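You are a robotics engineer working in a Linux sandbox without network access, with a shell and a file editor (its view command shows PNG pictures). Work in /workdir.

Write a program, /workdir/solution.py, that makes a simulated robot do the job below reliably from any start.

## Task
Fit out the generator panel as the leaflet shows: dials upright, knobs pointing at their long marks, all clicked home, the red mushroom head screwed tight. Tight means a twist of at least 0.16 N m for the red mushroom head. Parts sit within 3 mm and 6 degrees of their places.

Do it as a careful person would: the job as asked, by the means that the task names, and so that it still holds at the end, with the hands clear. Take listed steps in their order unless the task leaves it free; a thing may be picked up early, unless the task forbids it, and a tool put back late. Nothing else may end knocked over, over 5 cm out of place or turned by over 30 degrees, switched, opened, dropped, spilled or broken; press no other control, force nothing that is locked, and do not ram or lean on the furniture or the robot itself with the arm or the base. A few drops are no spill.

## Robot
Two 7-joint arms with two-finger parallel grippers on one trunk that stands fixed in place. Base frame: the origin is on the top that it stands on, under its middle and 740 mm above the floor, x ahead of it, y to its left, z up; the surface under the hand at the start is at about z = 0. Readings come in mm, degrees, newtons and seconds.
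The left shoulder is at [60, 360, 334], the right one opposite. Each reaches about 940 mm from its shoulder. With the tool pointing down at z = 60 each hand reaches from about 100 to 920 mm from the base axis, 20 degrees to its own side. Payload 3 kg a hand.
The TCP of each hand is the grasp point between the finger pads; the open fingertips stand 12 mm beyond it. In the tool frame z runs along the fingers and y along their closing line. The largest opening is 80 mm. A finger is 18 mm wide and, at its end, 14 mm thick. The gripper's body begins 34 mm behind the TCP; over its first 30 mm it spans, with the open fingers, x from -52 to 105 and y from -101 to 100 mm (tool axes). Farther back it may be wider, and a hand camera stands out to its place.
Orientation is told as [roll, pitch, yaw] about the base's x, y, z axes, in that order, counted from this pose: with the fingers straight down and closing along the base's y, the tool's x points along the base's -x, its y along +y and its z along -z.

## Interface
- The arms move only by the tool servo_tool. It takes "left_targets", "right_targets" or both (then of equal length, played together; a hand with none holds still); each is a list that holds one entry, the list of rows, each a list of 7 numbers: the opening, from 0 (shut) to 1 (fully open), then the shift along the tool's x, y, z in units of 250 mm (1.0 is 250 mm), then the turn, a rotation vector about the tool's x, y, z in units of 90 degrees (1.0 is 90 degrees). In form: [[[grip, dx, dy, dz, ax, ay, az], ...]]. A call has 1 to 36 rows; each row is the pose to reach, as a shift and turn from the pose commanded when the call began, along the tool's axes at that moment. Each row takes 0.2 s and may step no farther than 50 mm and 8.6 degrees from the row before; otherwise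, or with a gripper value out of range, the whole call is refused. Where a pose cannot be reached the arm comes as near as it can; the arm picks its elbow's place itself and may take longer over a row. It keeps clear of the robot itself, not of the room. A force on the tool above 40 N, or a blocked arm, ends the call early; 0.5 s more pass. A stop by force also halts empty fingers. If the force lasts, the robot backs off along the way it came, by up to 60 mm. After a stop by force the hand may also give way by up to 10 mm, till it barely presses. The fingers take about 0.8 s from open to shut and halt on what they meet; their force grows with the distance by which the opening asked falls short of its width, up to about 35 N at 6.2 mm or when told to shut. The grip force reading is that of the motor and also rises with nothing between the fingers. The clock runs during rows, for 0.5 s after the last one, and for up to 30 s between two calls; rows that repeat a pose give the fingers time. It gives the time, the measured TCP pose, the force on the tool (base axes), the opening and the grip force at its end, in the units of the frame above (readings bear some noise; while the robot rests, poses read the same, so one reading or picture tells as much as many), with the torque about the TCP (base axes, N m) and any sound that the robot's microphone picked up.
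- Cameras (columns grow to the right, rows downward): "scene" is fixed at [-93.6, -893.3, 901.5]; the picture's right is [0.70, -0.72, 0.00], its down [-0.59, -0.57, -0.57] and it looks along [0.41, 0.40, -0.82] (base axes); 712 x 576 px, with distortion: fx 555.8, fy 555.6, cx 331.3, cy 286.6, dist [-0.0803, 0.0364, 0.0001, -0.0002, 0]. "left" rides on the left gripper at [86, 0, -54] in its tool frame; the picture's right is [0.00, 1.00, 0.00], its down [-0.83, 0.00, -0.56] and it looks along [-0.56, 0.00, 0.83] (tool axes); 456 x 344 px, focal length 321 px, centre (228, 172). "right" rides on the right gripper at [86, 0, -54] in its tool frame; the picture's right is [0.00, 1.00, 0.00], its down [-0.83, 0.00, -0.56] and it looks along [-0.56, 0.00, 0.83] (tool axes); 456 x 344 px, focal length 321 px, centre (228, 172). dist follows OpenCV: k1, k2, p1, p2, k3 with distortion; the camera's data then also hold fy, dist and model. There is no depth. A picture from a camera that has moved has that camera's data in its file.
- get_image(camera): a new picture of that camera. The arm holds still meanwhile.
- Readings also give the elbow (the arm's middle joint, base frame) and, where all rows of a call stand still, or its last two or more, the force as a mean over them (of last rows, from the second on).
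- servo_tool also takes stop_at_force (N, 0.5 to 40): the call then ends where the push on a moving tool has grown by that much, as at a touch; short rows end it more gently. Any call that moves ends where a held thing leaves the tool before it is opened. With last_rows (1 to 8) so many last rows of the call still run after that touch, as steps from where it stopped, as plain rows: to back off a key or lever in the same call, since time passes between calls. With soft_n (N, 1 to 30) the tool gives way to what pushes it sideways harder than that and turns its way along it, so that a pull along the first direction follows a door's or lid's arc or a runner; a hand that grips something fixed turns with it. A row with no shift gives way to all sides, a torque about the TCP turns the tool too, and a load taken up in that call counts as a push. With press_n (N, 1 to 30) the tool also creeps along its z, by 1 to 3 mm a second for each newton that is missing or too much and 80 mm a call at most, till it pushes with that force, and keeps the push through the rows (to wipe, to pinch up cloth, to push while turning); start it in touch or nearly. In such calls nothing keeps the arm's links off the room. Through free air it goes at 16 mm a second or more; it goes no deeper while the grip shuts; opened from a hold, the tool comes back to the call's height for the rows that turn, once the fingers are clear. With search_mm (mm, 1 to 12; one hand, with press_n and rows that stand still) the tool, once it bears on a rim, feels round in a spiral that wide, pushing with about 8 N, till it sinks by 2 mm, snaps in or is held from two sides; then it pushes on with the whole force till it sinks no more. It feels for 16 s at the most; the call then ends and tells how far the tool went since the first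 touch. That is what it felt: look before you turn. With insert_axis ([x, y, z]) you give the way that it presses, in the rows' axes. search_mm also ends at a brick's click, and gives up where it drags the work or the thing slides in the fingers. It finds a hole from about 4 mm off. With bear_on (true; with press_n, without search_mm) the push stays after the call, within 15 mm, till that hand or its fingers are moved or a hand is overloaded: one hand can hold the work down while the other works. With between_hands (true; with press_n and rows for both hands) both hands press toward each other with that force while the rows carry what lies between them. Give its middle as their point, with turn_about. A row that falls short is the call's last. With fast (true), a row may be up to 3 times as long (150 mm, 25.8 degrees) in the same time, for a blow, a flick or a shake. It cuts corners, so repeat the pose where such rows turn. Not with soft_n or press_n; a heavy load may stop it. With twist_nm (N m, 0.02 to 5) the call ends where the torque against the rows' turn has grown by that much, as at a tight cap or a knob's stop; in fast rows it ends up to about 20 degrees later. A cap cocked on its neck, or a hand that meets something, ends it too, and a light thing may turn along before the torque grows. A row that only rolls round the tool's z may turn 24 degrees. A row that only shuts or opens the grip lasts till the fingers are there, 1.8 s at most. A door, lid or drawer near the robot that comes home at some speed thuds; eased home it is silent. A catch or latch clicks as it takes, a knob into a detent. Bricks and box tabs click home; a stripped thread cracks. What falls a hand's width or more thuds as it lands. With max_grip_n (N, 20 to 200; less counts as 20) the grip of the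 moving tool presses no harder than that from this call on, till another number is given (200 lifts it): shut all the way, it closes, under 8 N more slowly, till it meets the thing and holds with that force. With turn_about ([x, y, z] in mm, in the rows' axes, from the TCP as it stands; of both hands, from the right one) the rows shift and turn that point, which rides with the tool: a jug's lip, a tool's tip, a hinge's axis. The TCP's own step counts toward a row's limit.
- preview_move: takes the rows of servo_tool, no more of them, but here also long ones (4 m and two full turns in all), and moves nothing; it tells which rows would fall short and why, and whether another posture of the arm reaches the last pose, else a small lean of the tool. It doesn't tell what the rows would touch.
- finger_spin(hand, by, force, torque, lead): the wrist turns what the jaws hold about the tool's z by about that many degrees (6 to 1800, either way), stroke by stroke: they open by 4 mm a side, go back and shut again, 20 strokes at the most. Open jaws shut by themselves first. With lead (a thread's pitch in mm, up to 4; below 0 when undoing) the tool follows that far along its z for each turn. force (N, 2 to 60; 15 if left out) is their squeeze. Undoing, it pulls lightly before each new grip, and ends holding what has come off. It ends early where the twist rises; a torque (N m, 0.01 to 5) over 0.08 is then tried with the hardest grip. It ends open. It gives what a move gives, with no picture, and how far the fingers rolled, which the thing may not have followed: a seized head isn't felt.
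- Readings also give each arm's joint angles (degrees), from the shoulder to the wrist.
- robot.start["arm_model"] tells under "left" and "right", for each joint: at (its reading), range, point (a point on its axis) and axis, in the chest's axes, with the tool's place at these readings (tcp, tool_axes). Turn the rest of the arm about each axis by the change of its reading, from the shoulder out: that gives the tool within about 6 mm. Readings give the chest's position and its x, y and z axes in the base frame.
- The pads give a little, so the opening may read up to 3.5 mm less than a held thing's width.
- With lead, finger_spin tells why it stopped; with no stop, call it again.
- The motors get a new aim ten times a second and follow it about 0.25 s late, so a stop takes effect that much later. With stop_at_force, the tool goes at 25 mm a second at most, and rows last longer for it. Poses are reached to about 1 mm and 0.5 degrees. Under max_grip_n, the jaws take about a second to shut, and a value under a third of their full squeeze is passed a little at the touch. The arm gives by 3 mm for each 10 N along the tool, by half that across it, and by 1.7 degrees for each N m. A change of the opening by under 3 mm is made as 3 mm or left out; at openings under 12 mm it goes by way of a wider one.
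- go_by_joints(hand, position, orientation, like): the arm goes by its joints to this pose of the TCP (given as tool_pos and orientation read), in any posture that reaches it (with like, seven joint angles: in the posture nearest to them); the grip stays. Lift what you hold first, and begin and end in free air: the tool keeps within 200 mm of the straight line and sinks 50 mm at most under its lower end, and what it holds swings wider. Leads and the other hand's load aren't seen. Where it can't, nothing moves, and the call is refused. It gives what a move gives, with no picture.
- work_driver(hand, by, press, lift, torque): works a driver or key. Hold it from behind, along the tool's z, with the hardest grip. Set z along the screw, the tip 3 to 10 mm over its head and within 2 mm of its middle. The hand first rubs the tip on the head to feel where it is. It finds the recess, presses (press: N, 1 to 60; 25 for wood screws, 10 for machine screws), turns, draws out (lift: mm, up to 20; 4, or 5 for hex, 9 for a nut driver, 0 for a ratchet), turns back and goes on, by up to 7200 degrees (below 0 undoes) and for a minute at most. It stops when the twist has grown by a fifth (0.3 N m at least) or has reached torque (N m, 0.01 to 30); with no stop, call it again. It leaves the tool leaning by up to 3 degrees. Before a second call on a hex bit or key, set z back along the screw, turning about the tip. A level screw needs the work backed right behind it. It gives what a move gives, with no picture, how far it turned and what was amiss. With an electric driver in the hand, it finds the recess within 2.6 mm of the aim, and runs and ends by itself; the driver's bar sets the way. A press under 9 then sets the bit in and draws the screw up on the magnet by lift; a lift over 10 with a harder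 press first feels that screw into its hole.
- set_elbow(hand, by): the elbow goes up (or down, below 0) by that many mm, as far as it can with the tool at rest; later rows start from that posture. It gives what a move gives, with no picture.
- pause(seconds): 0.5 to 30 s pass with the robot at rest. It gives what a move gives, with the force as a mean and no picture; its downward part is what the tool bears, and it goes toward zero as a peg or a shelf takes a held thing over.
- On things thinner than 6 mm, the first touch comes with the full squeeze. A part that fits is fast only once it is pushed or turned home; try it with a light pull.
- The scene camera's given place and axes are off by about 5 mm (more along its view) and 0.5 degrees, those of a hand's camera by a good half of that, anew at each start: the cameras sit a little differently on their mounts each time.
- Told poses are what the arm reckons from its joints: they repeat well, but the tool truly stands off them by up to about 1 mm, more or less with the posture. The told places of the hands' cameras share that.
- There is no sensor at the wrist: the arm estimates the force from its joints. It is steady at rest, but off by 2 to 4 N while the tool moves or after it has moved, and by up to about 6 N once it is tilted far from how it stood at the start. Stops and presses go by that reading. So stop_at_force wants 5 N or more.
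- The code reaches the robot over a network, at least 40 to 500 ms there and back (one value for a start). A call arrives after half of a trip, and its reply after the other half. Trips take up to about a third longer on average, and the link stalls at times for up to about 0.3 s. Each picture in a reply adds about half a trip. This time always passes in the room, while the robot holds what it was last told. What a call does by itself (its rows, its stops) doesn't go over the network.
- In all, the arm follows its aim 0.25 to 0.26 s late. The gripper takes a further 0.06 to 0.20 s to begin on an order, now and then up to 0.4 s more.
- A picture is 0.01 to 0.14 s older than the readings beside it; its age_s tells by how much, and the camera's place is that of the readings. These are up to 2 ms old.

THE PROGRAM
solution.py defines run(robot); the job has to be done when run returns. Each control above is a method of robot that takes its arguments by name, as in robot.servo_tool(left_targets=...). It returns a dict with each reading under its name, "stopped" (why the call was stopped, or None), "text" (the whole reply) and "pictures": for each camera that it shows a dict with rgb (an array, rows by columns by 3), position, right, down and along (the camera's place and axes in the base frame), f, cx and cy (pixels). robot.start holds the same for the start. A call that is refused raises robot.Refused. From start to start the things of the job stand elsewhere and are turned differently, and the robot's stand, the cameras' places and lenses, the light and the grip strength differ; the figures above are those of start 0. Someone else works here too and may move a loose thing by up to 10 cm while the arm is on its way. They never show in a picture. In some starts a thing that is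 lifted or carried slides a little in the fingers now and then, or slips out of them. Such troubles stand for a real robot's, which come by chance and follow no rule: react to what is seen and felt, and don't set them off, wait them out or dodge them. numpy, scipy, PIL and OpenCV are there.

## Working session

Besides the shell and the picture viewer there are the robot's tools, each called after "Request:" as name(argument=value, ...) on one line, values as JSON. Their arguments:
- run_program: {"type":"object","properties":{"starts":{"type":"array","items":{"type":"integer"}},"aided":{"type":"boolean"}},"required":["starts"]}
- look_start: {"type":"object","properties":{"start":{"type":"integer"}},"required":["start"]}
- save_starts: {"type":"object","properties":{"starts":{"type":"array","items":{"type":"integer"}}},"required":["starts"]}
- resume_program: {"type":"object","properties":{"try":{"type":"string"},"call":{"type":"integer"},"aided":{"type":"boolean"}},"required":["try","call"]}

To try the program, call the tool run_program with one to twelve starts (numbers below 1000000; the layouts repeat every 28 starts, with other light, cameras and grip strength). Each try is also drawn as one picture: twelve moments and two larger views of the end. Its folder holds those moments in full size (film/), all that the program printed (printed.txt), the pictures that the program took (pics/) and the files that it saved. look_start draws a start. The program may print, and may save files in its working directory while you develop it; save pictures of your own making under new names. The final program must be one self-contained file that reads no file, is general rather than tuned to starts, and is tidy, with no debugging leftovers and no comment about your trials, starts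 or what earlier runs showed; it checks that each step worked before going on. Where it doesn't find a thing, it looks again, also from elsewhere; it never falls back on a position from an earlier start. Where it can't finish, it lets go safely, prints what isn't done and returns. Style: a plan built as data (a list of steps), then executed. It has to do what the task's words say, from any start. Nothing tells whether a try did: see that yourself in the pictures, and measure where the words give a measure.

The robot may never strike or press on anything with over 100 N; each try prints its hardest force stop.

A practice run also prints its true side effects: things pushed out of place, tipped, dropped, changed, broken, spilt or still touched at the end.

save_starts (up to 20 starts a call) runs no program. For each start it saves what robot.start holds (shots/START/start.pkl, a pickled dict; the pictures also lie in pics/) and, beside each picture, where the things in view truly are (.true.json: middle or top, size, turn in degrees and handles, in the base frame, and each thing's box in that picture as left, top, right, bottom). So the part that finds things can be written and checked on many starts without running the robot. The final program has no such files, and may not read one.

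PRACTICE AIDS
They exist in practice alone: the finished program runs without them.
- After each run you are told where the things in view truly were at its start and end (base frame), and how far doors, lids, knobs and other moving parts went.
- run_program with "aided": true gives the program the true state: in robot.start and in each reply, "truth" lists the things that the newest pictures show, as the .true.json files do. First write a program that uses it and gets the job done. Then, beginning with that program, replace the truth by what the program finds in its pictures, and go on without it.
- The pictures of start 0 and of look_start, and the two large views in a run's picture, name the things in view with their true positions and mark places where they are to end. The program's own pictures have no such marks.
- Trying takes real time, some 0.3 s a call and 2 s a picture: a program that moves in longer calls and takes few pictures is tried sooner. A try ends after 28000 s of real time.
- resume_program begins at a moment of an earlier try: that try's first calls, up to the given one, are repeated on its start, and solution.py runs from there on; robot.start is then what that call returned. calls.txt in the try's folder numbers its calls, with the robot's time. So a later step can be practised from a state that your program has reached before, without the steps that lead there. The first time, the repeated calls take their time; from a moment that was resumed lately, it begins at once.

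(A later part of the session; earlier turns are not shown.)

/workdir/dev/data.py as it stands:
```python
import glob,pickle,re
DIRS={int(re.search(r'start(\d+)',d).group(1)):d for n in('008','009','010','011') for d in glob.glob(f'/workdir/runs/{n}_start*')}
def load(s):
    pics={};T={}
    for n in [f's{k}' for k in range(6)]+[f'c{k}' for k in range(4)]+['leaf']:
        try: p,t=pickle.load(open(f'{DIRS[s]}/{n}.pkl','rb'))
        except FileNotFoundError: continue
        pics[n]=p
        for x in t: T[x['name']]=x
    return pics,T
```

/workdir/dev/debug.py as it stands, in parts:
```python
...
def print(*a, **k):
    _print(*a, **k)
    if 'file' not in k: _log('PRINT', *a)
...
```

```bash
cd /workdir; cat src/60_look.py src/70_handle.py src/80_plan.py
```

```text
# ---------------------------------------------------------------- getting about and looking round

PARKING = {'left': tool_pose((380, 560, 560), 30, 0), 'right': tool_pose((165, -745, 330), -75, 0)}
PANEL_SEARCH = ((330, -350), (330, -200), (330, -500))
CALIBRATION_VIEWS = ((270, 25, 60), (270, 34, 0), (270, 25, -60), (200, 8, 0))      # distance, lean, yaw
SURVEY_ROUNDS = (((-140, 260), (110, 260), (70, 0), (100, -240), (-140, -240)),     # from the panel's middle
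                 ((0, -330), (-60, -170), (-60, 190), (0, 400), (150, 170), (-150, 400)))


def camera_on(target, distance, yaw, lean):
    """The tool's pose in which its camera looks at a point."""
    tool = tool_pose((0, 0, 0), yaw, lean)
    return tool.shifted(target - tool(CAMERA([0, 0, distance])))


def way_is_clear(ground, arm, start, end):
    """Whether the hand and its load keep well off things while the joints turn from one posture to another."""
    positions, R = arm.chain.forward(np.linspace(start, end, 25)[1:-1])[:2]
    load = [arm.held(skin(arm.part.shape))] if arm.part else []
    points = np.vstack([HAND_SKIN[::3], skin(fingers(arm.opening))] + load)
    placed = positions[:, None] + points @ R.transpose(0, 2, 1)
    return ground.gap(placed, 3).min() > 0 and ground.gap(placed[3:-3], 15).min() > 15


def travel(scene, arm, pose):
    """Takes a hand through the air to a pose at or above the travelling height."""
    for other in scene.arms:
        if other is not arm and other.off(PARKING[other.side])[0] > 20:
            swing_over(scene, other, PARKING[other.side])
    swing_over(scene, arm, pose)


def swing_over(scene, arm, pose):
    arm.rise()
    if max(arm.off(pose)) < 2:
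        return
    ground, goal = scene.ground(), arm.joints_for(pose)
    highs = [tool_pose(arm.chain.base + turn('z', bearing) @ [380, 0, 340], bearing, 10)
             for bearing in (arm.chain.bearing(arm.pose.p), arm.chain.bearing(pose.p))]
    for stops in ([], highs[:1], highs[1:], highs):
        postures = [arm.joints] + [arm.joints_for(stop) for stop in stops] + [goal]
        if all(way_is_clear(ground, arm, *leg) for leg in zip(postures, postures[1:])):
            break
    for stop in stops + [pose]:
        arm.swing(stop)


def look_at(scene, arm, target, distance, lean=34, yaw=None):
    """A picture of a point, taken as nearly from the wished place as the arm can manage."""
    yaw = arm.chain.bearing(target) if yaw is None else yaw
    changes = np.array([(nearer, turned, tipped) for nearer in (0, 50) for turned in range(-90, 91, 15)
                        for tipped in range(-40, 21, 10)])
    poses = [camera_on(target, distance - nearer, yaw + turned, lean + tipped) for nearer, turned, tipped in changes]
    cost = arm.costs(scene.ground(), poses, FULL_OPENING) + ((changes / [25, 20, 8]) ** 2).sum(1)
    cost[[pose.p[2] < HOVER - 5 for pose in poses]] = np.inf
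    for k in np.argsort(cost)[:min(4, np.isfinite(cost).sum())]:
        try:
            travel(scene, arm, poses[k])
            return arm.look()
        except Trouble:
            arm.failures.append(poses[k])
    raise Trouble(f'the {arm.side} camera cannot get a view of {target.round()}')


def clear_the_view(scene):
    """Lifts the left hand off the work and parks it."""
    left = scene.arms[1]
    left.move(left.pose.at_height(PARKING['left'].p[2]))
    left.move(PARKING['left'], step=40)
    swing_over(scene, left, PARKING['left'])


def calibrate_camera(scene, arm, doubt):
    """Learns from the panel's print how a hand's camera sits on its mount; gives the panel's pose."""
    views, hidden = [], []
    target = scene.panel([0, 120 if arm.side == 'left' else 0, 0])
    for distance, lean, yaw in CALIBRATION_VIEWS:
        views.append(look_at(scene, arm, target, distance, lean, arm.chain.bearing(target) + yaw))
        hidden.append(scene.in_the_way(views[-1], arm))
    panel, mount, error = calibrate(views, hidden, scene.panel, doubt)
    if error > 0.5:
        raise Trouble(f'the pictures of the panel disagree by {error:.1f} pixels')
    arm.mount, arm.calibrated = mount, True
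    arm.white = arm.white * light_on_panel(views, panel)
    return panel


def locate_panel(scene):
    right = scene.arms[0]
    for spot in PANEL_SEARCH:
        scene.panel = find_panel(look_at(scene, right, np.array([*spot, PANEL_HEIGHT]), 420))
        if scene.panel is not None:
            scene.panel = calibrate_camera(scene, right, doubt=20)
            scene.table = [arm.chain.base for arm in scene.arms] + list(scene.panel(PANEL_BOX[0][1]))
            return
    raise Trouble('the panel is not in sight')


def locate_leaflet(scene):
    """The leaflet stands behind the panel, where the hands have to keep off it."""
    for aside in (0, 90, -90):
        view = look_at(scene, scene.arms[0], scene.panel([260, aside, 80]), 430, lean=-8, yaw=scene.panel.yaw)
        scene.leaflet = find_leaflet(view, scene.panel)
        if scene.leaflet is not None:
            return
    raise Trouble('the leaflet is not in sight')


def search_from_above(scene, target, distance):
    right = scene.arms[0]
    right.set_opening(FULL_OPENING)
    search = scene.search(look_at(scene, right, target * [1, 1, 0], distance), right)
    scene.chart(search)
    return search


def survey(scene):
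    """Finds the loose parts on the table."""
    searches, sightings = [], []
    between = (scene.panel.p + scene.arms[0].chain.base) / 2
    for spots in SURVEY_ROUNDS:
        for target in [between] + [scene.panel([*spot, 0]) for spot in spots]:
            with suppress(Trouble):
                searches.append(search_from_above(scene, target, 400))
                sightings += [sighting for part in scene.loose() for sighting in searches[-1].standing(part)]
        found = [sighting for sighting in share_out([weighed(sighting, searches) for sighting in sightings])
                 if sighting.convinces(0.8)]
        for sighting in found:
            sighting.part.pose = sighting.pose
            scene.table.append(sighting.pose.p)
        if len(found) == len(scene.loose()):
            break


def locate(scene, part):
    """Looks for a part that is not where it was: round that place first, then all over the table."""
    near = [] if part.pose is None else [(part.pose.p + [x, y, 0], 330) for x, y in
                                         ((0, 0), (0, 110), (0, -110), (-110, 0), (90, 0))]
    for target, distance in near + [(scene.panel([*spot, 0]), 400) for spot in sum(SURVEY_ROUNDS, ())]:
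        with suppress(Trouble):
            if part in scene.review(search_from_above(scene, target, distance)):
                return
    raise GiveUp(f'the {part.name} is not in sight')


# ---------------------------------------------------------------- picking up and setting down

class Displaced(Trouble):
    """A part was not where the plan had it."""


def go_above(scene, arm, tool):
    try:
        travel(scene, arm, Pose(arm.chain.above(tool.p), tool.R))
    except Trouble:
        arm.failures.append(tool)
        raise


def come_down(arm, tool, height):
    """From the travelling height to so far over a pose, once it is sure that the arm gets all the way there."""
    arm.arrive(tool.shifted(UP * min(max(height, APPROACH), HOVER - tool.p[2])))
    if not arm.can_reach(tool):
        arm.failures.append(tool)
        raise Trouble(f'the {arm.side} arm would fall short')
    if height < APPROACH:
        arm.arrive(tool.shifted(UP * height), step=5, rest=1, stop_at_force=10)


def pick(scene, part, grasp):
    arm = grasp.arm
    if not arm.calibrated:
        calibrate_camera(scene, arm, doubt=0.7)
    planned = part.pose * grasp.tool
    go_above(scene, arm, planned)
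    arm.asked = grasp.opening
    come_down(arm, planned, APPROACH)
    if part not in scene.review(scene.search(arm.look(), arm)):
        part.lost = True
        raise Displaced(f'the {part.name} is gone from its place')
    tool = part.pose * grasp.tool
    if np.linalg.norm(tool.p - planned.p) > 6 or np.isinf(arm.costs(scene.ground(part), [tool], grasp.opening)[0]):
        raise Displaced(f'things have shifted round the {part.name}')
    part.lost = True
    arm.arrive(tool, step=5, rest=1, stop_at_force=8)
    arm.set_opening(0)
    if not arm.holds(part):
        arm.set_opening(grasp.opening)
        raise Trouble(f'the fingers missed the {part.name}')
    miss = (tool.p - arm.pose.p) @ tool.R
    arm.part, arm.held, part.lost = part, grasp.held.shifted(miss * [1, 0, 1]), False
    arm.look()
    arm.rise()


def check_hold(arm):
    """Notes where the load is, so that the search for it begins there if it has slipped out."""
    part = arm.part
    if not arm.holds(part):
        part.lost, arm.part = True, None
        raise Trouble(f'the {part.name} slipped out of the fingers')
    part.pose = arm.pose * arm.held


def cheapest_pose(scene, arm, poses, extra=0.0):
    """Of these poses for the load, the one that the arm brings it to most easily; None if there is none."""
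    tools = [pose * arm.held.inverse() for pose in poses]
    cost = arm.costs(scene.ground(arm.part), tools, PLAIN.opening(arm.part.kind)) + extra if poses else [np.inf]
    return poses[np.argmin(cost)] if np.isfinite(np.min(cost)) else None


def let_go(arm, pose):
    """Opens the fingers and leaves the load in this pose."""
    arm.part.pose = pose
    arm.set_opening(max(arm.asked, PLAIN.opening(arm.part.kind)))
    arm.part = None
    arm.rise()


def set_down(scene, arm):
    """Stands the load on a free spot of the table, turned as suits its next grasp."""
    part = arm.part
    spots = scene.free_spots(part, 5)
    pose = cheapest_pose(scene, arm, [Pose.upright(*spot, yaw) for spot in spots for yaw in YAWS],
                         np.ravel([awkwardness(scene, part, spot, YAWS) + k for k, spot in enumerate(spots)]))
    if pose is None:
        raise Trouble(f'there is no place to set the {part.name} down')
    tool = pose * arm.held.inverse()
    go_above(scene, arm, tool)
    check_hold(arm)
    come_down(arm, tool, 12)
    check_hold(arm)
    arm.move(tool.shifted(-3 * UP), step=1.5, stop_at_force=6)
    let_go(arm, pose)


# ---------------------------------------------------------------- mounting

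STANDOFF = 12.0


def panel_seen(scene, arm, view):
    """The panel as this picture has it, which takes out the arm's own small errors."""
    def posed(numbers):
        return scene.panel.nudged(np.r_[numbers[:3], 0, 0, numbers[3]], about=arm.pose.p)

    numbers, share = fit(view, PANEL_PRINT, posed, (0.3, 0.3, 0.2, 0.04), scene.in_the_way(view, arm), (6, 3, 2),
                         finder=panel_edges)
    return posed(numbers) if share > 0.3 else scene.panel


def load_seen(arm, view):
    """How the load sits in the fingers, in the tool's axes."""
    kind, believed = arm.part.kind, arm.pose * arm.held

    def posed(numbers):
        about_fingers = turn('y', numbers[3])
        held = Pose(about_fingers @ arm.held.p + numbers[:3], about_fingers @ arm.held.R @ turn('z', numbers[4]))
        return arm.pose * held

    hidden = cover(view, [(fingers(arm.opening), arm.pose)], 3)
    spread = (0.7, 0.3, 0.4, 0.4, 5 if kind is KNOB else 0.1)
    numbers, share = fit(view, arm.part.shape, posed, spread, hidden, (5, 3, 2, 1.5))
    return arm.pose.inverse() * (posed(numbers) if share > 0.35 else believed)


def line_up(scene, arm, spin):
    """Brings the load over its place, by sight; gives the tool's pose with the load home."""
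    check_hold(arm)
    view = arm.look()
    panel = panel_seen(scene, arm, view)
    load_seen(arm, view)
    tool = scene.home(arm.part, panel) * spin * arm.held.inverse()
    for _ in range(2):
        arm.move(tool.at_height(arm.pose.p[2] - 2), step=3, rest=1)
        if np.linalg.norm((arm.pose.p - tool.p)[:2]) < 0.7:
            break
    return tool


def short_of(arm, tool):
    return arm.pose.p[2] - tool.p[2]


def press(arm, tool, height, step, force):
    """Moves straight down to so far over a pose, or until the push has grown by `force`."""
    return arm.move(tool.shifted(UP * height), step=step, stop_at_force=force)


def feel_in(arm, tool, force):
    """Feels round for the opening from the rim that the load has caught on."""
    return arm.move(arm.pose, rest=3, press_n=force, search_mm=2.5, insert_axis=(-UP @ tool.R).tolist())


def clicked(replies):
    sounds = re.findall(r'snap|pop', ' '.join(reply['text'] for reply in replies))
    return sounds[-1:] == ['snap']


def click_home(arm, tool):
    caught = (arm.part.kind.entry - arm.part.kind.home) * 0.65
    replies = [press(arm, tool, 3, 1.5, 12)]
    if short_of(arm, tool) > caught and not clicked(replies):
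        replies.append(feel_in(arm, tool, 12))
        tool = arm.pose.at_height(tool.p[2])
        if short_of(arm, tool) > caught and not clicked(replies):
            return False
    for force in (22, 30):
        if not clicked(replies):
            replies.append(press(arm, tool, -10, 0.7, force))
        if not clicked(replies):
            arm.move(arm.pose.shifted(3 * UP))
    return clicked(replies)


def lay_on(arm, tool):
    press(arm, tool, -2, 1.5, 8)
    return short_of(arm, tool) < 10


def start_thread(arm, tool):
    """Turns the load on the stud's end till it drops on to the thread, and tries with a light pull that it has taken."""
    press(arm, tool, 0, 1.0, 7)
    touch = arm.pose.p[2]
    arm.roll(70, press_n=6)
    if touch - arm.pose.p[2] < 2:
        arm.move(arm.pose, rest=3, press_n=7, search_mm=3)
    arm.roll(60, press_n=6)
    arm.move(arm.pose.shifted(arm.force * [0.15, 0.15, 0]))
    seated = arm.pose
    if not arm.move(seated.shifted(5 * UP), step=0.7, stop_at_force=7)['stopped']:
        return False
    return True


def screw_on(arm, tool):
    if not start_thread(arm, tool):
        return False
    for _ in range(6):
        reply = arm.call('finger_spin', hand=arm.side, by=1500, lead=1.25, force=20, torque=0.4)
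        if 'torque' in (reply['stopped'] or '') and abs(reply['fingers rolled']) <= 3:
            arm.asked = arm.opening
            return True
    return False


FASTENINGS = {'click': click_home, 'loose': lay_on, 'thread': screw_on}


def mount(scene, arm):
    """Fits the load to the panel; gives False if it cannot get there in this grasp."""
    part = arm.part
    kind, home = part.kind, scene.home(part)
    pose = cheapest_pose(scene, arm, [home * Pose.upright(0, 0, 0, yaw) for yaw in alike(kind)])
    if pose is None:
        return False
    spin, tool = home.inverse() * pose, pose * arm.held.inverse()
    go_above(scene, arm, tool)
    check_hold(arm)
    come_down(arm, tool, kind.entry - kind.home + STANDOFF)
    for _ in range(3):
        tool = line_up(scene, arm, spin)
        if FASTENINGS[kind.fastening](arm, tool):
            part.mounted = True
            let_go(arm, pose)
            return True
        over = tool.shifted(UP * (kind.entry - kind.home + STANDOFF))
        arm.move(arm.pose.at_height(over.p[2]), over, step=4)
    return False


def plan_grasp(scene, part):
    """A part to take up next and how: the one that is wanted, or a neighbour that is in its way."""
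    grasp = choose_grasp(scene, part)
    if grasp.arm:
        return part, grasp
    for other in scene.loose():
        if other is not part and other.pose is not None and np.linalg.norm(other.pose.p - part.pose.p) < 130:
            if choose_grasp(scene, part, ignoring=[other]).arm:
                grasp = choose_grasp(scene, other, direct=False)
                if grasp.arm:
                    return other, grasp
    raise GiveUp(f'no hand can get at the {part.name}')


def fit_part(scene, part):
    """Works at one part till it is on the panel, from whatever state the last try has left."""
    trouble = None
    for _ in range(10):
        try:
            for arm in scene.arms:
                if arm.part:
                    set_down(scene, arm)
            if part.lost or part.pose is None:
                locate(scene, part)
            taken, grasp = plan_grasp(scene, part)
            pick(scene, taken, grasp)
            if grasp.direct and mount(scene, grasp.arm):
                return
        except Trouble as error:
            trouble = error
            print(f'{part.name}: {trouble}')
    raise GiveUp(trouble or 'it does not go home')


# ---------------------------------------------------------------- the plan

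def withdraw(scene):
    for arm in scene.arms:
        if arm.part:
            set_down(scene, arm)
        swing_over(scene, arm, PARKING[arm.side])


@dataclass
class Step:
    name: str
    action: callable
    vital: bool = False      # nothing can go on without it


def make_plan(scene):
    return [Step('park the left arm', clear_the_view),
            Step('find the panel', locate_panel, vital=True),
            Step('find the leaflet', locate_leaflet, vital=True),
            Step('find the parts', survey),
            *(Step(f'fit the {part.name}', partial(fit_part, part=part)) for part in scene.parts),
            Step('take the hands away', withdraw)]


def run(robot):
    readings = dict(robot.start)
    scene = Scene(leaflet_steps(), [Arm(robot, side, readings) for side in ('right', 'left')])
    for step in make_plan(scene):
        try:
            step.action(scene)
        except (Trouble, GiveUp) as trouble:
            print(f'Not done: {step.name}: {trouble}')
            if step.vital:
                return
```

```bash
cd /workdir; cat dev/debug.py dev/rp.py dev/lg.sh dev/sum.sh dev/p3.py dev/e1.py dev/ed.py; ls runs | tail -30
```

```text
# ================= DEBUG (dev only)
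import time as _time, pickle as _pickle, traceback as _tb
np.set_printoptions(precision=1, suppress=True, linewidth=200)
_D = dict(n=0, truth={}, t0=_time.time(), log=None, scene=None, pic=0)
_TN={'black meter':'black panel meter','grey meter':'grey panel meter','white meter':'white panel meter','yellow collar':'yellow stop collar','red mushroom head':'red mushroom head','black knob':'black pointer knob','blue knob':'blue pointer knob'}
for _c in('white','yellow','green','blue','red'): _TN[_c+' lamp']=_c+' pilot lamp'
for _c in('green','red','black'): _TN[_c+' button']='square '+_c+' pushbutton'
def _log(*a):
    if _D['log'] is None: _D['log'] = open('log.txt', 'w')
    print('[%3d %4.0fs]' % (_D['n'], _time.time() - _D['t0']), *a, file=_D['log'], flush=True)
_print = print
def print(*a, **k):
    _print(*a, **k)
    if 'file' not in k: _log('PRINT', *a)
def _desc(pose):
    y, r, l = Rotation.from_matrix(pose.R @ TOOL_DOWN).as_euler('ZXY', degrees=True)
    return '%s y%.1f l%.1f r%.1f' % (pose.p, y, l, r)
_call = Arm.call
def _call2(self, control, **a):
    _D['n'] += 1
    try: r = _call(self, control, **a)
    except Trouble as e:
        _log('  ', self.side[0], control, 'REFUSED', e); raise
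    opts = {k: (np.round(v, 1) if k != 'hand' else '') for k, v in a.items() if 'targets' not in k and k not in ('camera', 'hand', 'position', 'orientation', 'like')}
    extra = [l for l in r["text"].split("\n") if "joints allow" not in l and not l.startswith(('left_', 'right_', 'chest', 't:', 'truth', 'stopped')) and l.strip()]
    if control == 'get_image':
        _D['pic'] += 1
        _D['truth'] = {x['name']: x for x in r.get('truth') or []}
        sc = _D['scene']
        _pickle.dump(dict(pic=r['pictures'][self.side], truth=_D['truth'], side=self.side, pose=(self.pose.p, self.pose.R), opening=self.opening,
                          mount=self.mount, white=self.white, part=self.part and self.part.name, held=self.held and (self.held.p, self.held.R),
                          panel=sc.panel and (sc.panel.p, sc.panel.R), leaflet=sc.leaflet and (sc.leaflet.p, sc.leaflet.R),
                          parts={p.name: (p.pose and (p.pose.p, p.pose.R), p.mounted, p.lost) for p in sc.parts}), open('p%03d.pkl' % _D['pic'], 'wb'))
        _log('  ', self.side[0], 'PIC p%03d' % _D['pic'])
    elif control == 'preview_move':
        if 'every row is in reach' not in r['text']: _log('  ', self.side[0], 'preview', r['text'][:400].replace('\n', '|'))
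    else:
        _log('  ', self.side[0], control[:5], _desc(self.pose), 'w%.1f' % self.opening, 'F', np.array(r[self.side + '_contact_force']), opts or '',
             'STOP ' + str(r['stopped'])[:70] if r['stopped'] else '', ' | '.join(extra)[:200])
    return r
Arm.call = _call2
def _err(part, pose):
    t = _D['truth'].get(_TN[part.name])
    if not t: return 'no truth'
    mid = pose([0, 0, part.kind.height / 2])
    return 'err %s yaw %.1f tilt %.1f/%s foot %.1f/%s' % (mid - t['centre'], wrapped(pose.yaw - t['yaw'] - 90, part.kind.symmetry or 1e-9), pose.tilt, t['tilt'], pose.p[2], t['foot_top_z'][0])
def _wrap(name, after=None, before=None, owner=None):
    f = getattr(owner, name) if owner else globals()[name]
    def g(*a, **k):
        t = _time.time()
        if before: before(*a, **k)
        r = f(*a, **k)
        if after: _log(name, after(r, *a, **k), '(%.1fs)' % (_time.time() - t))
        return r
    setattr(owner, name, g) if owner else globals().__setitem__(name, g)
_wrap('find_panel', lambda r, *a: r and (r.p, r.yaw))
_wrap('find_leaflet', lambda r, *a: r and (r.p, r.yaw, _D['truth'].get('leaflet', {}).get('centre'), _D['truth'].get('leaflet', {}).get('yaw')))
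_wrap('calibrate', lambda r, *a: '%s yaw %.2f mount %s err %.2f' % (r[0].p, r[0].yaw, [round(float(x), 2) for x in r[1]], r[2]))
_wrap('survey', lambda r, sc: '\n' + '\n'.join('     %s %s' % (p.name, p.pose and (p.pose.p, round(p.pose.yaw))) for p in sc.parts))
_wrap('review', lambda r, sc, se: '; '.join(p.name + (' ' + _err(p, p.pose) if p is _D.get('target') else '') for p in r), owner=Scene)
def _pg(r, sc, part):
    _D['target'] = r[0]
    return '%s cost %.1f %s %s %s' % (r[0].name, r[1].cost, r[1].arm.side, _desc(r[0].pose * r[1].tool), 'direct' if r[1].direct else 'RELAY')
_wrap('plan_grasp', _pg)
_wrap('panel_seen', lambda r, sc, arm, v: 'shift at place %s yaw %.2f' % (r([*arm.part.place, 0]) - sc.panel([*arm.part.place, 0]), r.yaw - sc.panel.yaw))
_wrap('load_seen', lambda r, arm, v: '%s: prior %s || fit %s || change %s' % (arm.part.name, _err(arm.part, arm.pose * arm.held), _err(arm.part, arm.pose * r), (arm.pose * r).p - (arm.pose * arm.held).p))
_wrap('fit_part', before=lambda sc, part: _log('=====', part.name))
_wrap('feel_in', before=lambda *a: _log('FEEL_IN'))
_wrap('make_plan', before=lambda sc: _D.__setitem__('scene', sc))
_run = run
def run(robot):
    _D['t0'] = _time.time()
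    try: _run(robot)
    except Exception:
        _log(_tb.format_exc()); raise
    finally: _log('END')
"""replay helper: rebuild scene/arm/view from a debug pkl"""
from vis import *
import glob
ST=pickle.load(open('/workdir/shots/0/start.pkl','rb'))
class Rob:
    start=ST
def P_(x): return None if x is None else Pose(*x)
def rp(run,n):
    d=pickle.load(open(glob.glob(f'/workdir/runs/{run}*/p{n:03d}.pkl')[0],'rb')) if not isinstance(n,str) else pickle.load(open(n,'rb'))
    rd=dict(ST);arms=[Arm(Rob,k,rd) for k in('right','left')];sc=Scene(leaflet_steps(),arms)
    a=arms[d['side']=='left'];T=P_(d['pose'])
    rd[a.side+'_tool_pos']=T.p;rd[a.side+'_orientation']=Rotation.from_matrix(T.R@TOOL_DOWN).as_euler('xyz',degrees=True);rd[a.side+'_gripper_width']=d['opening']
    a.mount,a.white=d['mount'],d['white'];sc.panel=P_(d['panel']);sc.leaflet=P_(d['leaflet'])
    for p in sc.parts:
        p.pose,p.mounted,p.lost=P_(d['parts'][p.name][0]),*d['parts'][p.name][1:]
        if p.name==d['part']: a.part=p;a.held=P_(d['held'])
    return sc,a,View(d['pic'],a.mount,a.white),d['truth']
def draw(view,things,k=2,gamma=.8,edges=None):
    im=cv2.resize(view.picture['rgb'][...,::-1],None,fx=k,fy=k,interpolation=cv2.INTER_CUBIC);im=(255*(im/255.)**gamma).astype(np.uint8)
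    for shape,pose,col in things:
        for _,c in faces(view,shape,pose):
            cv2.polylines(im,[np.round(((view.project(pose(c))+.5)*k-.5)*16).astype(np.int32)],True,col,1,cv2.LINE_AA,4)
    if edges is not None:
        for u in (edges+.5)*k-.5: cv2.circle(im,tuple(u.round().astype(int)),1,(255,0,255),-1)
    return im
#!/bin/bash
# lg.sh run from to
sed -E "s/ +(right|left) joints allow a turn about the tool's z of: \[[^]]*\]//; s/np\.(int|float)64//g; s/STOP stopped in row/STOP row/; s/\(right hand\): the force on the tool changed by as mu//; s/'stop_at_force': /sf/" $(ls -d /workdir/runs/$1 /workdir/runs/$1_* 2>/dev/null | head -1)/log.txt | awk -v a=${2:-0} -v b=${3:-99999} '{ if (match($0,/^\[ *[0-9]+/)) n=substr($0,2,RLENGTH-1)+0; if (n>=a && n<=b) print }' | cut -c1-${4:-230}
#!/bin/bash
for r in /workdir/runs/$1*; do b=$(basename $r); echo "## $b $(tail -1 $r/log.txt)"; /workdir/dev/lg.sh $b | python3 -c "
import sys,re
for l in sys.stdin:
    l=re.sub(r'\s+',' ',l.strip());n=re.match(r'\[ ?(\d+)',l);n=n and n.group(1)
    if 'plan_grasp' in l and ('RELAY' in l or float(re.search(r'cost (\S+)',l).group(1))>8): print('  ',n,l.split('plan_grasp')[1][:100])
    if 'load_seen' in l:
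        m=re.search(r'load_seen (.*): prior err \[(.*?)\] yaw (\S+) tilt (\S+)/(\S+) ',l)
        if m and (max(abs(float(x)) for x in m.group(2).split())>1.5 or abs(float(m.group(3)))>2.5 or float(m.group(5))>1.5): print('  ',n,'SLIDE',m.group(0)[10:])
    if 'FEEL_IN' in l: print('  ',n,'feel')
    if 'PRINT' in l or 'Error' in l or 'passed its limit' in l: print('  ',n,l[11:170])
    if 'search_mm\': (3' in l: print('  ',n,'thread search')
"; done
from t5 import *
class Rob:
    def __init__(s,st): s.start=st
def scene_of(s):
    pics,T,P,L,m,white=setup(s);st=pickle.load(open(f'../shots/{s}/start.pkl','rb'))
    rd=dict(st);arms=[Arm(Rob(st),k,rd) for k in('right','left')];sc=Scene(leaflet_steps(),arms)
    sc.panel=Pose.upright(330,round((P.p[1]+50)/100)*100-50,50);sc.leaflet=L;a=arms[0]
    for k in range(6):
        v=View(pics[f's{k}'],m,white);tp=toolpose(v.picture);rd['right_tool_pos']=tp.p;rd['right_orientation']=Rotation.from_matrix(tp.R@TOOL_DOWN).as_euler('xyz',degrees=True)
        sc.chart(sc.search(v,a))
    for p in sc.parts: p.pose=tpose(T[TN[p.name]])
    sc.table=[p.pose.p for p in sc.parts]+[a.chain.base for a in arms]+list(sc.panel(PANEL_BOX[0][1]))
    return sc
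def desc(pose):
    y,r,l=Rotation.from_matrix(pose.R@TOOL_DOWN).as_euler('ZXY',degrees=True);return 'y%.0f l%.0f r%.0f z%.0f'%(y,l,r,pose.p[2])
if __name__=='__main__':
  ims=[]
  for s in map(int,sys.argv[1:]):
    sc=scene_of(s);t=time.time();msg=[]
    g=sc.ground();im=np.dstack([sc.bare*90,np.minimum(g.height*4,255),(sc.clutter&~sc.bare)*200]).astype(np.uint8)
    for x in sc.free_spots(sc.parts[0],4): cv2.circle(im,tuple(map(int,Ground.cells(x)[::-1])),5,(255,255,255),-1)
    cv2.imwrite(f'/tmp/map{s}.png',im[::-1,::-1][70:420,120:])
    for p in sc.parts:
        g=choose_grasp(sc,p)
        if g.arm is None:
            for o in sc.loose():
                if o is not p and np.linalg.norm(o.pose.p-p.pose.p)<110 and choose_grasp(sc,p,[o]).arm: g=choose_grasp(sc,p,[o]);msg.append('[after %s]'%o.name);break
        c,arm,G,d=g.cost,g.arm,g.tool,g.direct
        if not d or c>7: msg.append('   %s (%.0f,%.0f) %.1f %s %s %s'%(p.name,*p.pose.p[:2],c,arm and arm.side,G and desc(p.pose*G),'direct' if d else ''))
        p.pose=sc.home(p);p.mounted=True
    print(s,'%.0fs'%(time.time()-t),*msg,flush=True)

_ST = None
def run(robot):
    rd = dict(robot.start)
    print('keys', [k for k in rd if 'model' in k or 'chest' in k])
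    sc = Scene(leaflet_steps(), [Arm(robot, s, rd) for s in ('right', 'left')]); _D['scene'] = sc
    a, l = sc.arms; a.asked = 0
    def roll(deg, **o):
        n = int(np.ceil(abs(deg) / 20))
        return a.call('servo_tool', right_targets=[[[0, 0, 0, 0, 0, 0, deg * k / n / 90] for k in range(1, n + 1)]], **o)
    def tr():
        a.look(); t = _D['truth'].get('red mushroom head'); _log('TRUTH', t and (t['centre'], t['tilt'], t['foot_top_z']))
    tr()
    for dx, dy in ((3, 0), (0, -2), (-1.5, 0), (0, 0)):
        _log('---- offset', dx, dy)
        T = tool_pose([390.25 + dx - 0.2, -461.3 + dy, 101], 40, 0)
        a.move(T.shifted(UP * 10)); a.move(T, step=4)
        a.move(T.shifted(-UP * 12), step=1, rest=0, stop_at_force=7); tr()
        for k in range(3): roll(70, press_n=6)
        tr()
        r = a.move(a.pose.shifted(UP * 5), step=0.7, rest=0, stop_at_force=7)
        if r['stopped']:
            a.move(a.pose.shifted(-UP * 1)); roll(-260)
            r = a.move(a.pose.shifted(UP * 8), step=0.7, rest=0, stop_at_force=7)
            if r['stopped']: break
        tr()
    l.look()
    l.move(tool_pose([450, 330, 560], 60, -20), step=40); l.look()
def sub(f,a,b):
    f='/workdir/src/'+f if not f.startswith('/') else f
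    s=open(f).read();assert s.count(a)==1,(f,a,s.count(a));open(f,'w').write(s.replace(a,b))
def between(f,a,b,new):
    f='/workdir/src/'+f if not f.startswith('/') else f
    s=open(f).read();assert s.count(a)==1,(f,a,s.count(a));i=s.index(a);j=s.index(b,i+1) if b else len(s);open(f,'w').write(s[:i]+new+s[j:])
010_start23
010_start24
010_start25
011_start26
011_start27
012_start1
013_start1
014_start25
015_start25
016_start25
017_start25
018_start25
019_start3
020_start3
021_start10
021_start5
021_start8
021_start9
022_start0
022_start1
022_start11
022_start13
022_start14
022_start15
022_start16
022_start2
022_start6
022_start7
022_start8
022_start9
```

```bash
cd /workdir; grep -n "=====" runs/022_start0/log.txt | tail -3; dev/lg.sh 022_start0 0 99999 330 | awk '/===== blue knob/{f=1} f' | head -40
```

```text
313:[255  916s] ===== black button
334:[273  961s] ===== black knob
355:[291 1007s] ===== blue knob
[291 1007s] ===== blue knob
[291 1011s] plan_grasp blue knob cost 18.9 left [ 182.7 -293.9   22.9] y-168.9 l-20.0 r14.0 RELAY (3.7s)
[292 1017s]    r go_by [ 164.5 -744.6  330.5] y-75.2 l-0.2 r0.1 w33.2 F [ 0.4  0.5 -0.9]   
[293 1021s]    l go_by [ 342.1 -331.5  230.8] y-8.4 l24.9 r-0.1 w79.9 F [1.6 0.1 1.6]   
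[294 1022s]    l PIC p056
[295 1025s]    l go_by [ 322.9 -308.7  229.6] y-68.6 l14.1 r-0.1 w79.9 F [0.8 1.9 1.2]   
[296 1026s]    l PIC p057
[297 1027s]    l go_by_joints REFUSED go_by_joints was refused: it found no way there; nothing moved
[298 1027s]    l go_by_joints REFUSED go_by_joints was refused: it found no way there; nothing moved
[299 1028s]    l go_by_joints REFUSED go_by_joints was refused: it found no way there; nothing moved
[300 1028s]    l go_by_joints REFUSED go_by_joints was refused: it found no way there; nothing moved
[300 1028s] PRINT blue knob: the left camera cannot get a view of [ 331. -330.   50.]
[300 1032s] plan_grasp blue knob cost 18.9 left [ 182.7 -293.9   22.9] y-168.9 l-20.0 r14.0 RELAY (3.8s)
[301 1038s]    l go_by [ 342.8 -331.2  231.3] y-8.4 l25.0 r0.2 w79.9 F [ 0.3 -0.4 -0.2]   
[302 1039s]    l PIC p058
[303 1042s]    l go_by [ 323.  -308.9  230.1] y-68.8 l13.9 r0.3 w79.9 F [1.3 0.8 1.7]   
[304 1043s]    l PIC p059
[305 1044s]    l go_by_joints REFUSED go_by_joints was refused: it found no way there; nothing moved
[306 1044s]    l go_by_joints REFUSED go_by_joints was refused: it found no way there; nothing moved
[307 1045s]    l go_by_joints REFUSED go_by_joints was refused: it found no way there; nothing moved
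[308 1045s]    l go_by_joints REFUSED go_by_joints was refused: it found no way there; nothing moved
[308 1045s] PRINT blue knob: the left camera cannot get a view of [ 331. -330.   50.]
[308 1049s] plan_grasp blue knob cost 18.9 left [ 182.7 -293.9   22.9] y-168.9 l-20.0 r14.0 RELAY (3.8s)
[309 1055s]    l go_by [ 343.2 -331.4  231.3] y-8.4 l25.0 r0.2 w79.9 F [0.2 0.3 0.3]   
[310 1057s]    l PIC p060
[311 1061s]    l go_by [ 322.9 -308.7  230. ] y-68.4 l14.1 r0.0 w79.9 F [ 0.7  0.  -0.2]   
[312 1063s]    l PIC p061
[313 1064s]    l go_by_joints REFUSED go_by_joints was refused: it found no way there; nothing moved
[314 1064s]    l go_by_joints REFUSED go_by_joints was refused: it found no way there; nothing moved
[315 1065s]    l go_by_joints REFUSED go_by_joints was refused: it found no way there; nothing moved
[316 1068s]    l go_by [ 362.5 -290.2  224.2] y-128.5 l5.0 r-0.1 w79.9 F [0.7 0.3 2.1]   
[317 1070s]    l PIC p062
[318 1071s]    l go_by_joints REFUSED go_by_joints was refused: it found no way there; nothing moved
[319 1072s]    l go_by_joints REFUSED go_by_joints was refused: it found no way there; nothing moved
[320 1072s]    l go_by_joints REFUSED go_by_joints was refused: it found no way there; nothing moved
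[321 1073s]    l go_by_joints REFUSED go_by_joints was refused: it found no way there; nothing moved
[321 1073s] PRINT blue knob: the left camera cannot get a view of [ 331. -330.   50.]
[321 1077s] plan_grasp blue knob cost 18.9 left [ 182.7 -293.9   22.9] y-168.9 l-20.0 r14.0 RELAY (3.9s)
[322 1087s]    l go_by [ 342.2 -331.9  230.9] y-8.6 l25.2 r0.0 w79.9 F [ 1.3 -1.2  1.6]   
[323 1088s]    l PIC p063
```

```bash
cd /workdir; dev/lg.sh 022_start16 0 99999 330 | awk '/===== black button/{f=1} f' | head -30; ls runs/022_start16 | head -20; ls runs/022_start16/film
```

```text
[261  941s] ===== black button
[261  944s] plan_grasp black button cost 13.3 left [ 210.2 -423.3   41.2] y26.1 l25.0 r0.0 RELAY (3.2s)
[262  952s]    r go_by [ 164.9 -744.3  329.5] y-75.2 l-0.0 r0.1 w36.2 F [ 1.5 -0.2 -0.6]   
[263  955s]    l go_by [ 342.5 -130.9  231.2] y-1.2 l25.0 r0.2 w80.0 F [ 0.   0.9 -2.5]   
[264  956s]    l PIC p051
[265  959s]    l go_by [ 350.4 -165.2  227. ] y-61.1 l34.0 r-0.1 w80.0 F [1.2 1.5 1.1]   
[266  960s]    l PIC p052
[267  963s]    l go_by [ 325.2 -140.2  231.9] y-121.1 l24.8 r-0.1 w80.0 F [0.3 0.8 0.9]   
[268  964s]    l PIC p053
[269  966s]    l go_by [ 325.7 -121.3  163.6] y-61.0 l8.0 r0.1 w80.0 F [-0.3  0.6 -0.9]   
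[270  967s]    l PIC p054
[270  967s] calibrate [ 329.7 -250.5   50. ] yaw -0.24 mount [-2.13, 2.97, -0.11, 0.29, 0.28, -0.01] err 0.16 (0.3s)
[271  968s]    l go_by_joints REFUSED go_by_joints was refused: it found no way there; nothing moved
[271  968s] PRINT black button: go_by_joints was refused: it found no way there; nothing moved
[271  971s] plan_grasp black button cost 13.4 left [ 210.2 -423.3   39.9] y-168.9 l-10.0 r0.0 RELAY (3.2s)
[272  974s]    l go_by_joints REFUSED go_by_joints was refused: it found no way there; nothing moved
[272  974s] PRINT black button: go_by_joints was refused: it found no way there; nothing moved
[272  978s] plan_grasp black button cost 25.3 left [ 210.2 -423.3   41.2] y26.1 l25.0 r0.0 RELAY (3.2s)
[273  981s]    l go_by_joints REFUSED go_by_joints was refused: it found no way there; nothing moved
[273  981s] PRINT black button: go_by_joints was refused: it found no way there; nothing moved
[273  984s] plan_grasp black button cost 25.3 left [ 210.2 -423.3   40.4] y-168.9 l-15.0 r0.0 RELAY (3.1s)
[274  987s]    l go_by_joints REFUSED go_by_joints was refused: it found no way there; nothing moved
[274  987s] PRINT black button: go_by_joints was refused: it found no way there; nothing moved
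[274  990s] plan_grasp black button cost 36.1 left [ 210.2 -423.3   39.9] y-168.9 l-10.0 r0.0 RELAY (3.1s)
[275  993s]    l go_by_joints REFUSED go_by_joints was refused: it found no way there; nothing moved
[275  993s] PRINT black button: go_by_joints was refused: it found no way there; nothing moved
[275  996s] plan_grasp black button cost 37.3 left [ 210.2 -423.3   41.2] y26.1 l25.0 r0.0 RELAY (3.4s)
[276 1000s]    l go_by_joints REFUSED go_by_joints was refused: it found no way there; nothing moved
[276 1000s] PRINT black button: go_by_joints was refused: it found no way there; nothing moved
[276 1003s] plan_grasp black button cost 48.1 left [ 210.2 -423.3   40.4] y-168.9 l-15.0 r0.0 RELAY (3.3s)
calls.txt
film
film.png
log.txt
p001.pkl
p002.pkl
p003.pkl
p004.pkl
p005.pkl
p006.pkl
p007.pkl
p008.pkl
p009.pkl
p010.pkl
p011.pkl
p012.pkl
p013.pkl
p014.pkl
p015.pkl
p016.pkl
00_0s.png
01_28s.png
02_59s.png
03_87s.png
04_115s.png
05_147s.png
06_185s.png
07_296s.png
08_378s.png
09_467s.png
10_583s.png
11_710s.png
```

View /workdir/runs/022_start16/film.png

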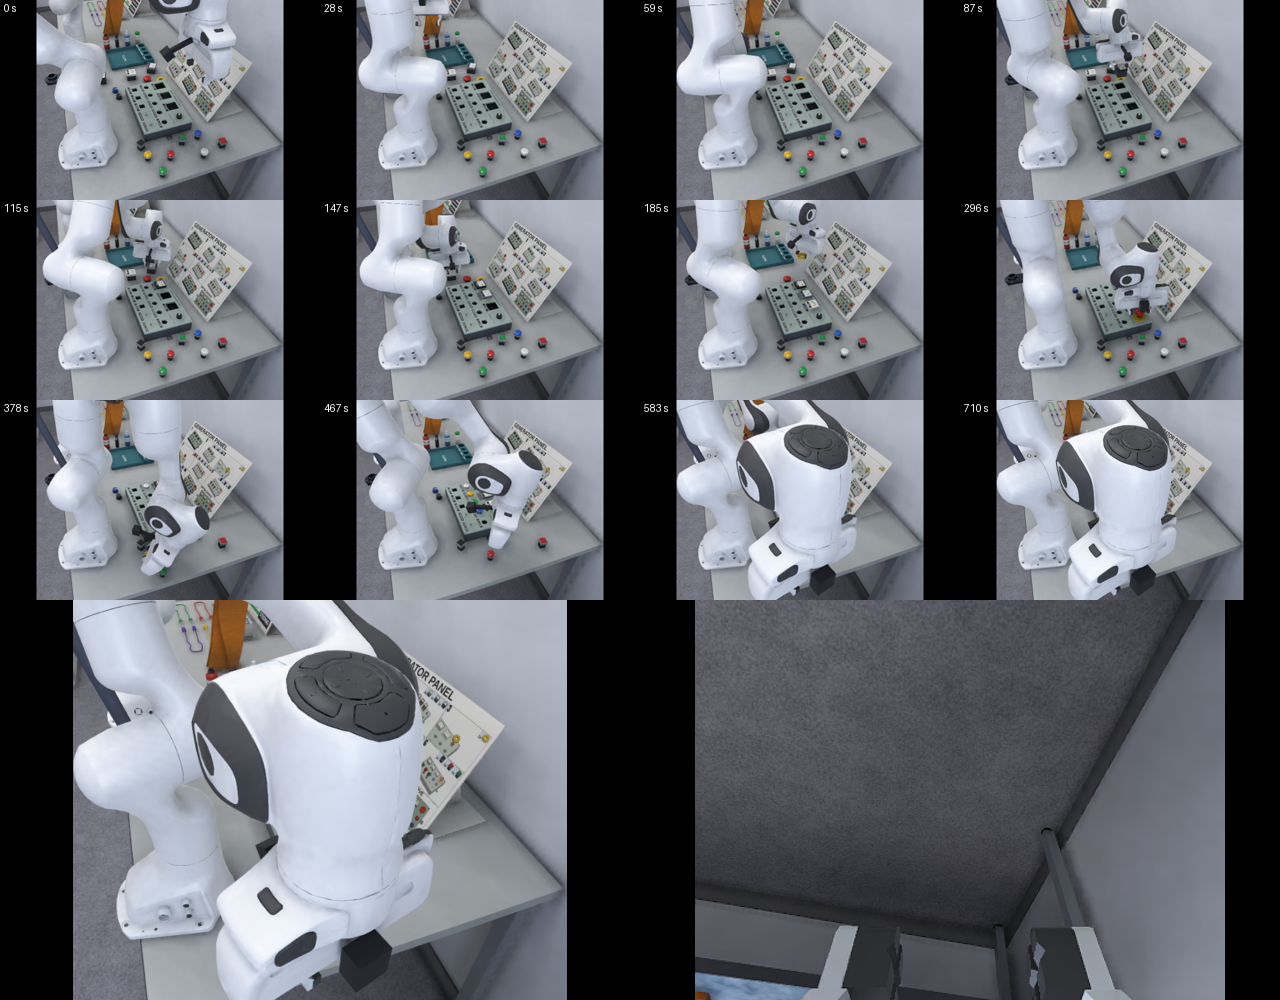

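```bash
cd /workdir/dev; python - <<'E'
import pickle,numpy as np
st=pickle.load(open('../shots/16/start.pkl','rb'))
for s in('right','left'):
    m=st['arm_model'][s]
    for k in m: print(s,k,np.round(np.array(m[k]),2).tolist())
E
cat layouts.pkl >/dev/null; sed -n 1,40p t5.py; cat vis.py; cat tile.py
```

```text
right at [-20.94, -42.59, -2.78, 150.88, -1.93, 71.72, -22.34]
right range [[-164.0, 164.0], [-99.0, 99.0], [-164.0, 164.0], [6.0, 174.0], [-164.0, 164.0], [-33.0, 179.0], [-209.0, 119.0]]
right point [[60.0, -360.0, 0.0], [60.0, -360.0, 0.0], [-139.7, -283.6, 232.7], [-84.5, -309.0, 288.5], [275.5, -460.2, 246.0], [275.5, -460.2, 246.0], [356.9, -493.6, 139.0]]
right axis [[0.0, 0.0, 1.0], [0.36, 0.93, 0.0], [-0.63, 0.24, 0.74], [0.39, 0.92, 0.03], [0.88, -0.36, -0.31], [0.38, 0.92, 0.0], [-0.0, 0.0, -1.0]]
from vis import *
from data import load
import sys,time
C1=pickle.load(open('cal1.pkl','rb'))
def fingers(w):
    return [('body',oblong(20,b-a,z0,0,s*(w/2+(a+b)/2)),oblong(20,b-a,z1,0,s*(w/2+(a+b)/2))) for s in(-1,1) for a,b,z0,z1 in((0,15,-6,12),(0,21,-14,-6),(0,28,-30,-14))]
LUGS=[('chrome',oblong(24,22,-50,0,y),oblong(24,22,-44,0,y)) for y in(-160,160)]
def toolpose(pic):
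    A=np.array([pic[k] for k in('right','down','along')]);CAX=np.array([[0,1,0],[-.8267,0,-.5627],[-.5627,0,.8267]])
    R=A.T@CAX;return Pose(np.array(pic['position'])-R@[86,0,-54],R)
def expected(v,P,L):
    c=np.zeros((344,456),np.uint8)
    paint(c,v,LUGS,P,UNKNOWN)
    paint(c,v,PANEL_BOX+PANEL_PRINT,P);paint(c,v,STUD,P*Pose.upright(*STUD_PLACE))
    paint(c,v,PANEL_BOX[1:],P,UNKNOWN)
    c[cover(v,[(LEAFLET_SHEET,L),(fingers(80),toolpose(v.picture)),(stack(circle,'body',(175,0),(130,140)),Pose.upright(55,-360)),(stack(circle,'body',(130,0),(130,140)),Pose.upright(0,0))],3)]=UNKNOWN
    return c
def setup(s):
    pics,T=load(s);p,R,m,white=C1[s];P=Pose(p,R)
    L=Pose.upright(*T['leaflet']['centre'][:2],0,T['leaflet']['yaw']+90)*Pose.upright(-96.5,0)*Pose(np.zeros(3),turn('y',-60))
    return pics,T,P,L,m,white
if __name__=='__main__':
  for s in map(int,sys.argv[1:]):
    pics,T,P,L,m,white=setup(s);parts=leaflet_steps();S=[];t=time.time();SE=[]
    for k in range(6):
        v=View(pics[f's{k}'],m,white);se=Search(v,expected(v,P,L));SE.append(se)
        for part in parts: S+=se.standing(part)
    S=[weighed(x,SE) for x in S]
    ch=share_out(S);msg=[];mar=[]
    for part in parts:
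        c=[x for x in ch if x.part is part];t0=T.get(TN[part.name])
        if not c: msg.append('%s MISSING'%part.name);continue
        c=c[0]
        if t0 is None: msg.append('%s notruth %s'%(part.name,c.pose.p));continue
        d=np.linalg.norm(c.pose.p[:2]-t0['centre'][:2]);dy=wrapped(c.pose.yaw-t0['yaw']-90,part.kind.symmetry) if part.kind.symmetry else 0
        if d>4 or abs(dy)>12: msg.append('%s d%.0f y%.0f e%.0f at %s'%(part.name,d,dy,c.evidence,c.pose.p[:2].round()))
        riv=[x for x in S if x.part is not part and np.linalg.norm(x.pose.p-c.pose.p)<15]
        if riv: r=max(riv,key=evidence_of);mar.append((round(r.evidence/c.evidence,2),part.name,'as',r.part.name))
        riv=[x for x in S if x.part is part and all(np.linalg.norm(x.pose.p-o.pose.p)>(o.part.kind.size+part.kind.size)/2 for o in ch)]
        if riv: r=max(riv,key=evidence_of);mar.append((round(r.evidence/c.evidence,2),part.name,'at',r.pose.p[:2].round()))
import pickle,numpy as np,cv2
import sol
from sol import *
from tile import tile
np.set_printoptions(precision=2,suppress=True,linewidth=160)
CAL=pickle.load(open('/workdir/dev/cal0.pkl','rb'))
def shape_of(name,d=None):
    c=[w for w in name.split() if w in COLOURS and w!='panel' and w!='pointer'][0]
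    f={'meter':meter,'lamp':lamp,'pushbutton':button,'knob':knob,'collar':collar,'head':mushroom}[name.split()[-1]]
    if f is knob and c=='blue': c='navy'
    return f(c) if d is None else f(c,d)
def tpose(x): return Pose.upright(x['centre'][0],x['centre'][1],x['foot_top_z'][0],x['yaw']+90)
def overlay(view,shape,pose,half=None,k=4,hidden=None,gamma=.7):
    px=view.project(pose(np.vstack([np.vstack(s[1:]) for s in shape])));mid=(px.max(0)+px.min(0))/2
    half=half or int((px.max(0)-px.min(0)).max()/2+10);k=k if k>0 else -k/(2*half)
    M=np.array([[k,0,-(mid[0]-half)*k],[0,k,-(mid[1]-half)*k]],float)
    im=cv2.warpAffine(view.picture['rgb'][...,::-1],M,(int(2*half*k),)*2,flags=cv2.INTER_CUBIC)
    im=(255*(im/255.)**gamma).astype(np.uint8)
    e=find_edges(view,shape,pose,1.5,hidden)
    for u in view.project(pose(e[0]))*k+M[:,2]: cv2.circle(im,tuple(u.round().astype(int)),1,(255,0,255),-1)
    return im
def loadpk(run,n):
    x=pickle.load(open(f'/workdir/runs/{run}/{n}.pkl','rb'));return x[0],{t['name']:t for t in x[1]},x[2:]
TN={'black meter':'black panel meter','grey meter':'grey panel meter','white meter':'white panel meter','yellow collar':'yellow stop collar','red mushroom head':'red mushroom head','black knob':'black pointer knob','blue knob':'blue pointer knob'}
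for c in('white','yellow','green','blue','red'): TN[c+' lamp']=c+' pilot lamp'
for c in('green','red','black'): TN[c+' button']='square '+c+' pushbutton'
def fmask(v):
    m=np.zeros((344,456),bool);m[250:,:110]=1;m[250:,346:]=1;return m
import sys,cv2,numpy as np
def tile(files,out,cols=2,scale=1.0,labels=None):
    ims=[cv2.imread(f) if isinstance(f,str) else f for f in files]
    ims=[cv2.resize(i,None,fx=scale,fy=scale,interpolation=cv2.INTER_CUBIC if scale>1 else cv2.INTER_AREA) for i in ims]
    h=max(i.shape[0] for i in ims);w=max(i.shape[1] for i in ims)
    rows=(len(ims)+cols-1)//cols
    o=np.zeros((rows*h,cols*w,3),np.uint8)
    for k,i in enumerate(ims):
        y,x=k//cols*h,k%cols*w
        o[y:y+i.shape[0],x:x+i.shape[1]]=i
        if labels: cv2.putText(o,str(labels[k]),(x+3,y+15),0,0.5,(0,255,255),1)
    cv2.imwrite(out,o)
if __name__=='__main__':
    tile(sys.argv[4:],sys.argv[1],int(sys.argv[2]),float(sys.argv[3]),[f.split('/')[-1][:-4] for f in sys.argv[4:]])Traceback (most recent call last):
    return bound(*args, **kwds)
numpy._core._exceptions._UFuncOutputCastingError: Cannot cast ufunc 'multiply' output from dtype('float64') to dtype('bool') with casting rule 'same_kind'

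During handling of the above exception, another exception occurred:

Traceback (most recent call last):
  File "<stdin>", line 5, in <module>
numpy._core._exceptions._UFuncOutputCastingError: Cannot cast ufunc 'multiply' output from dtype('float64') to dtype('bool') with casting rule 'same_kind'
```

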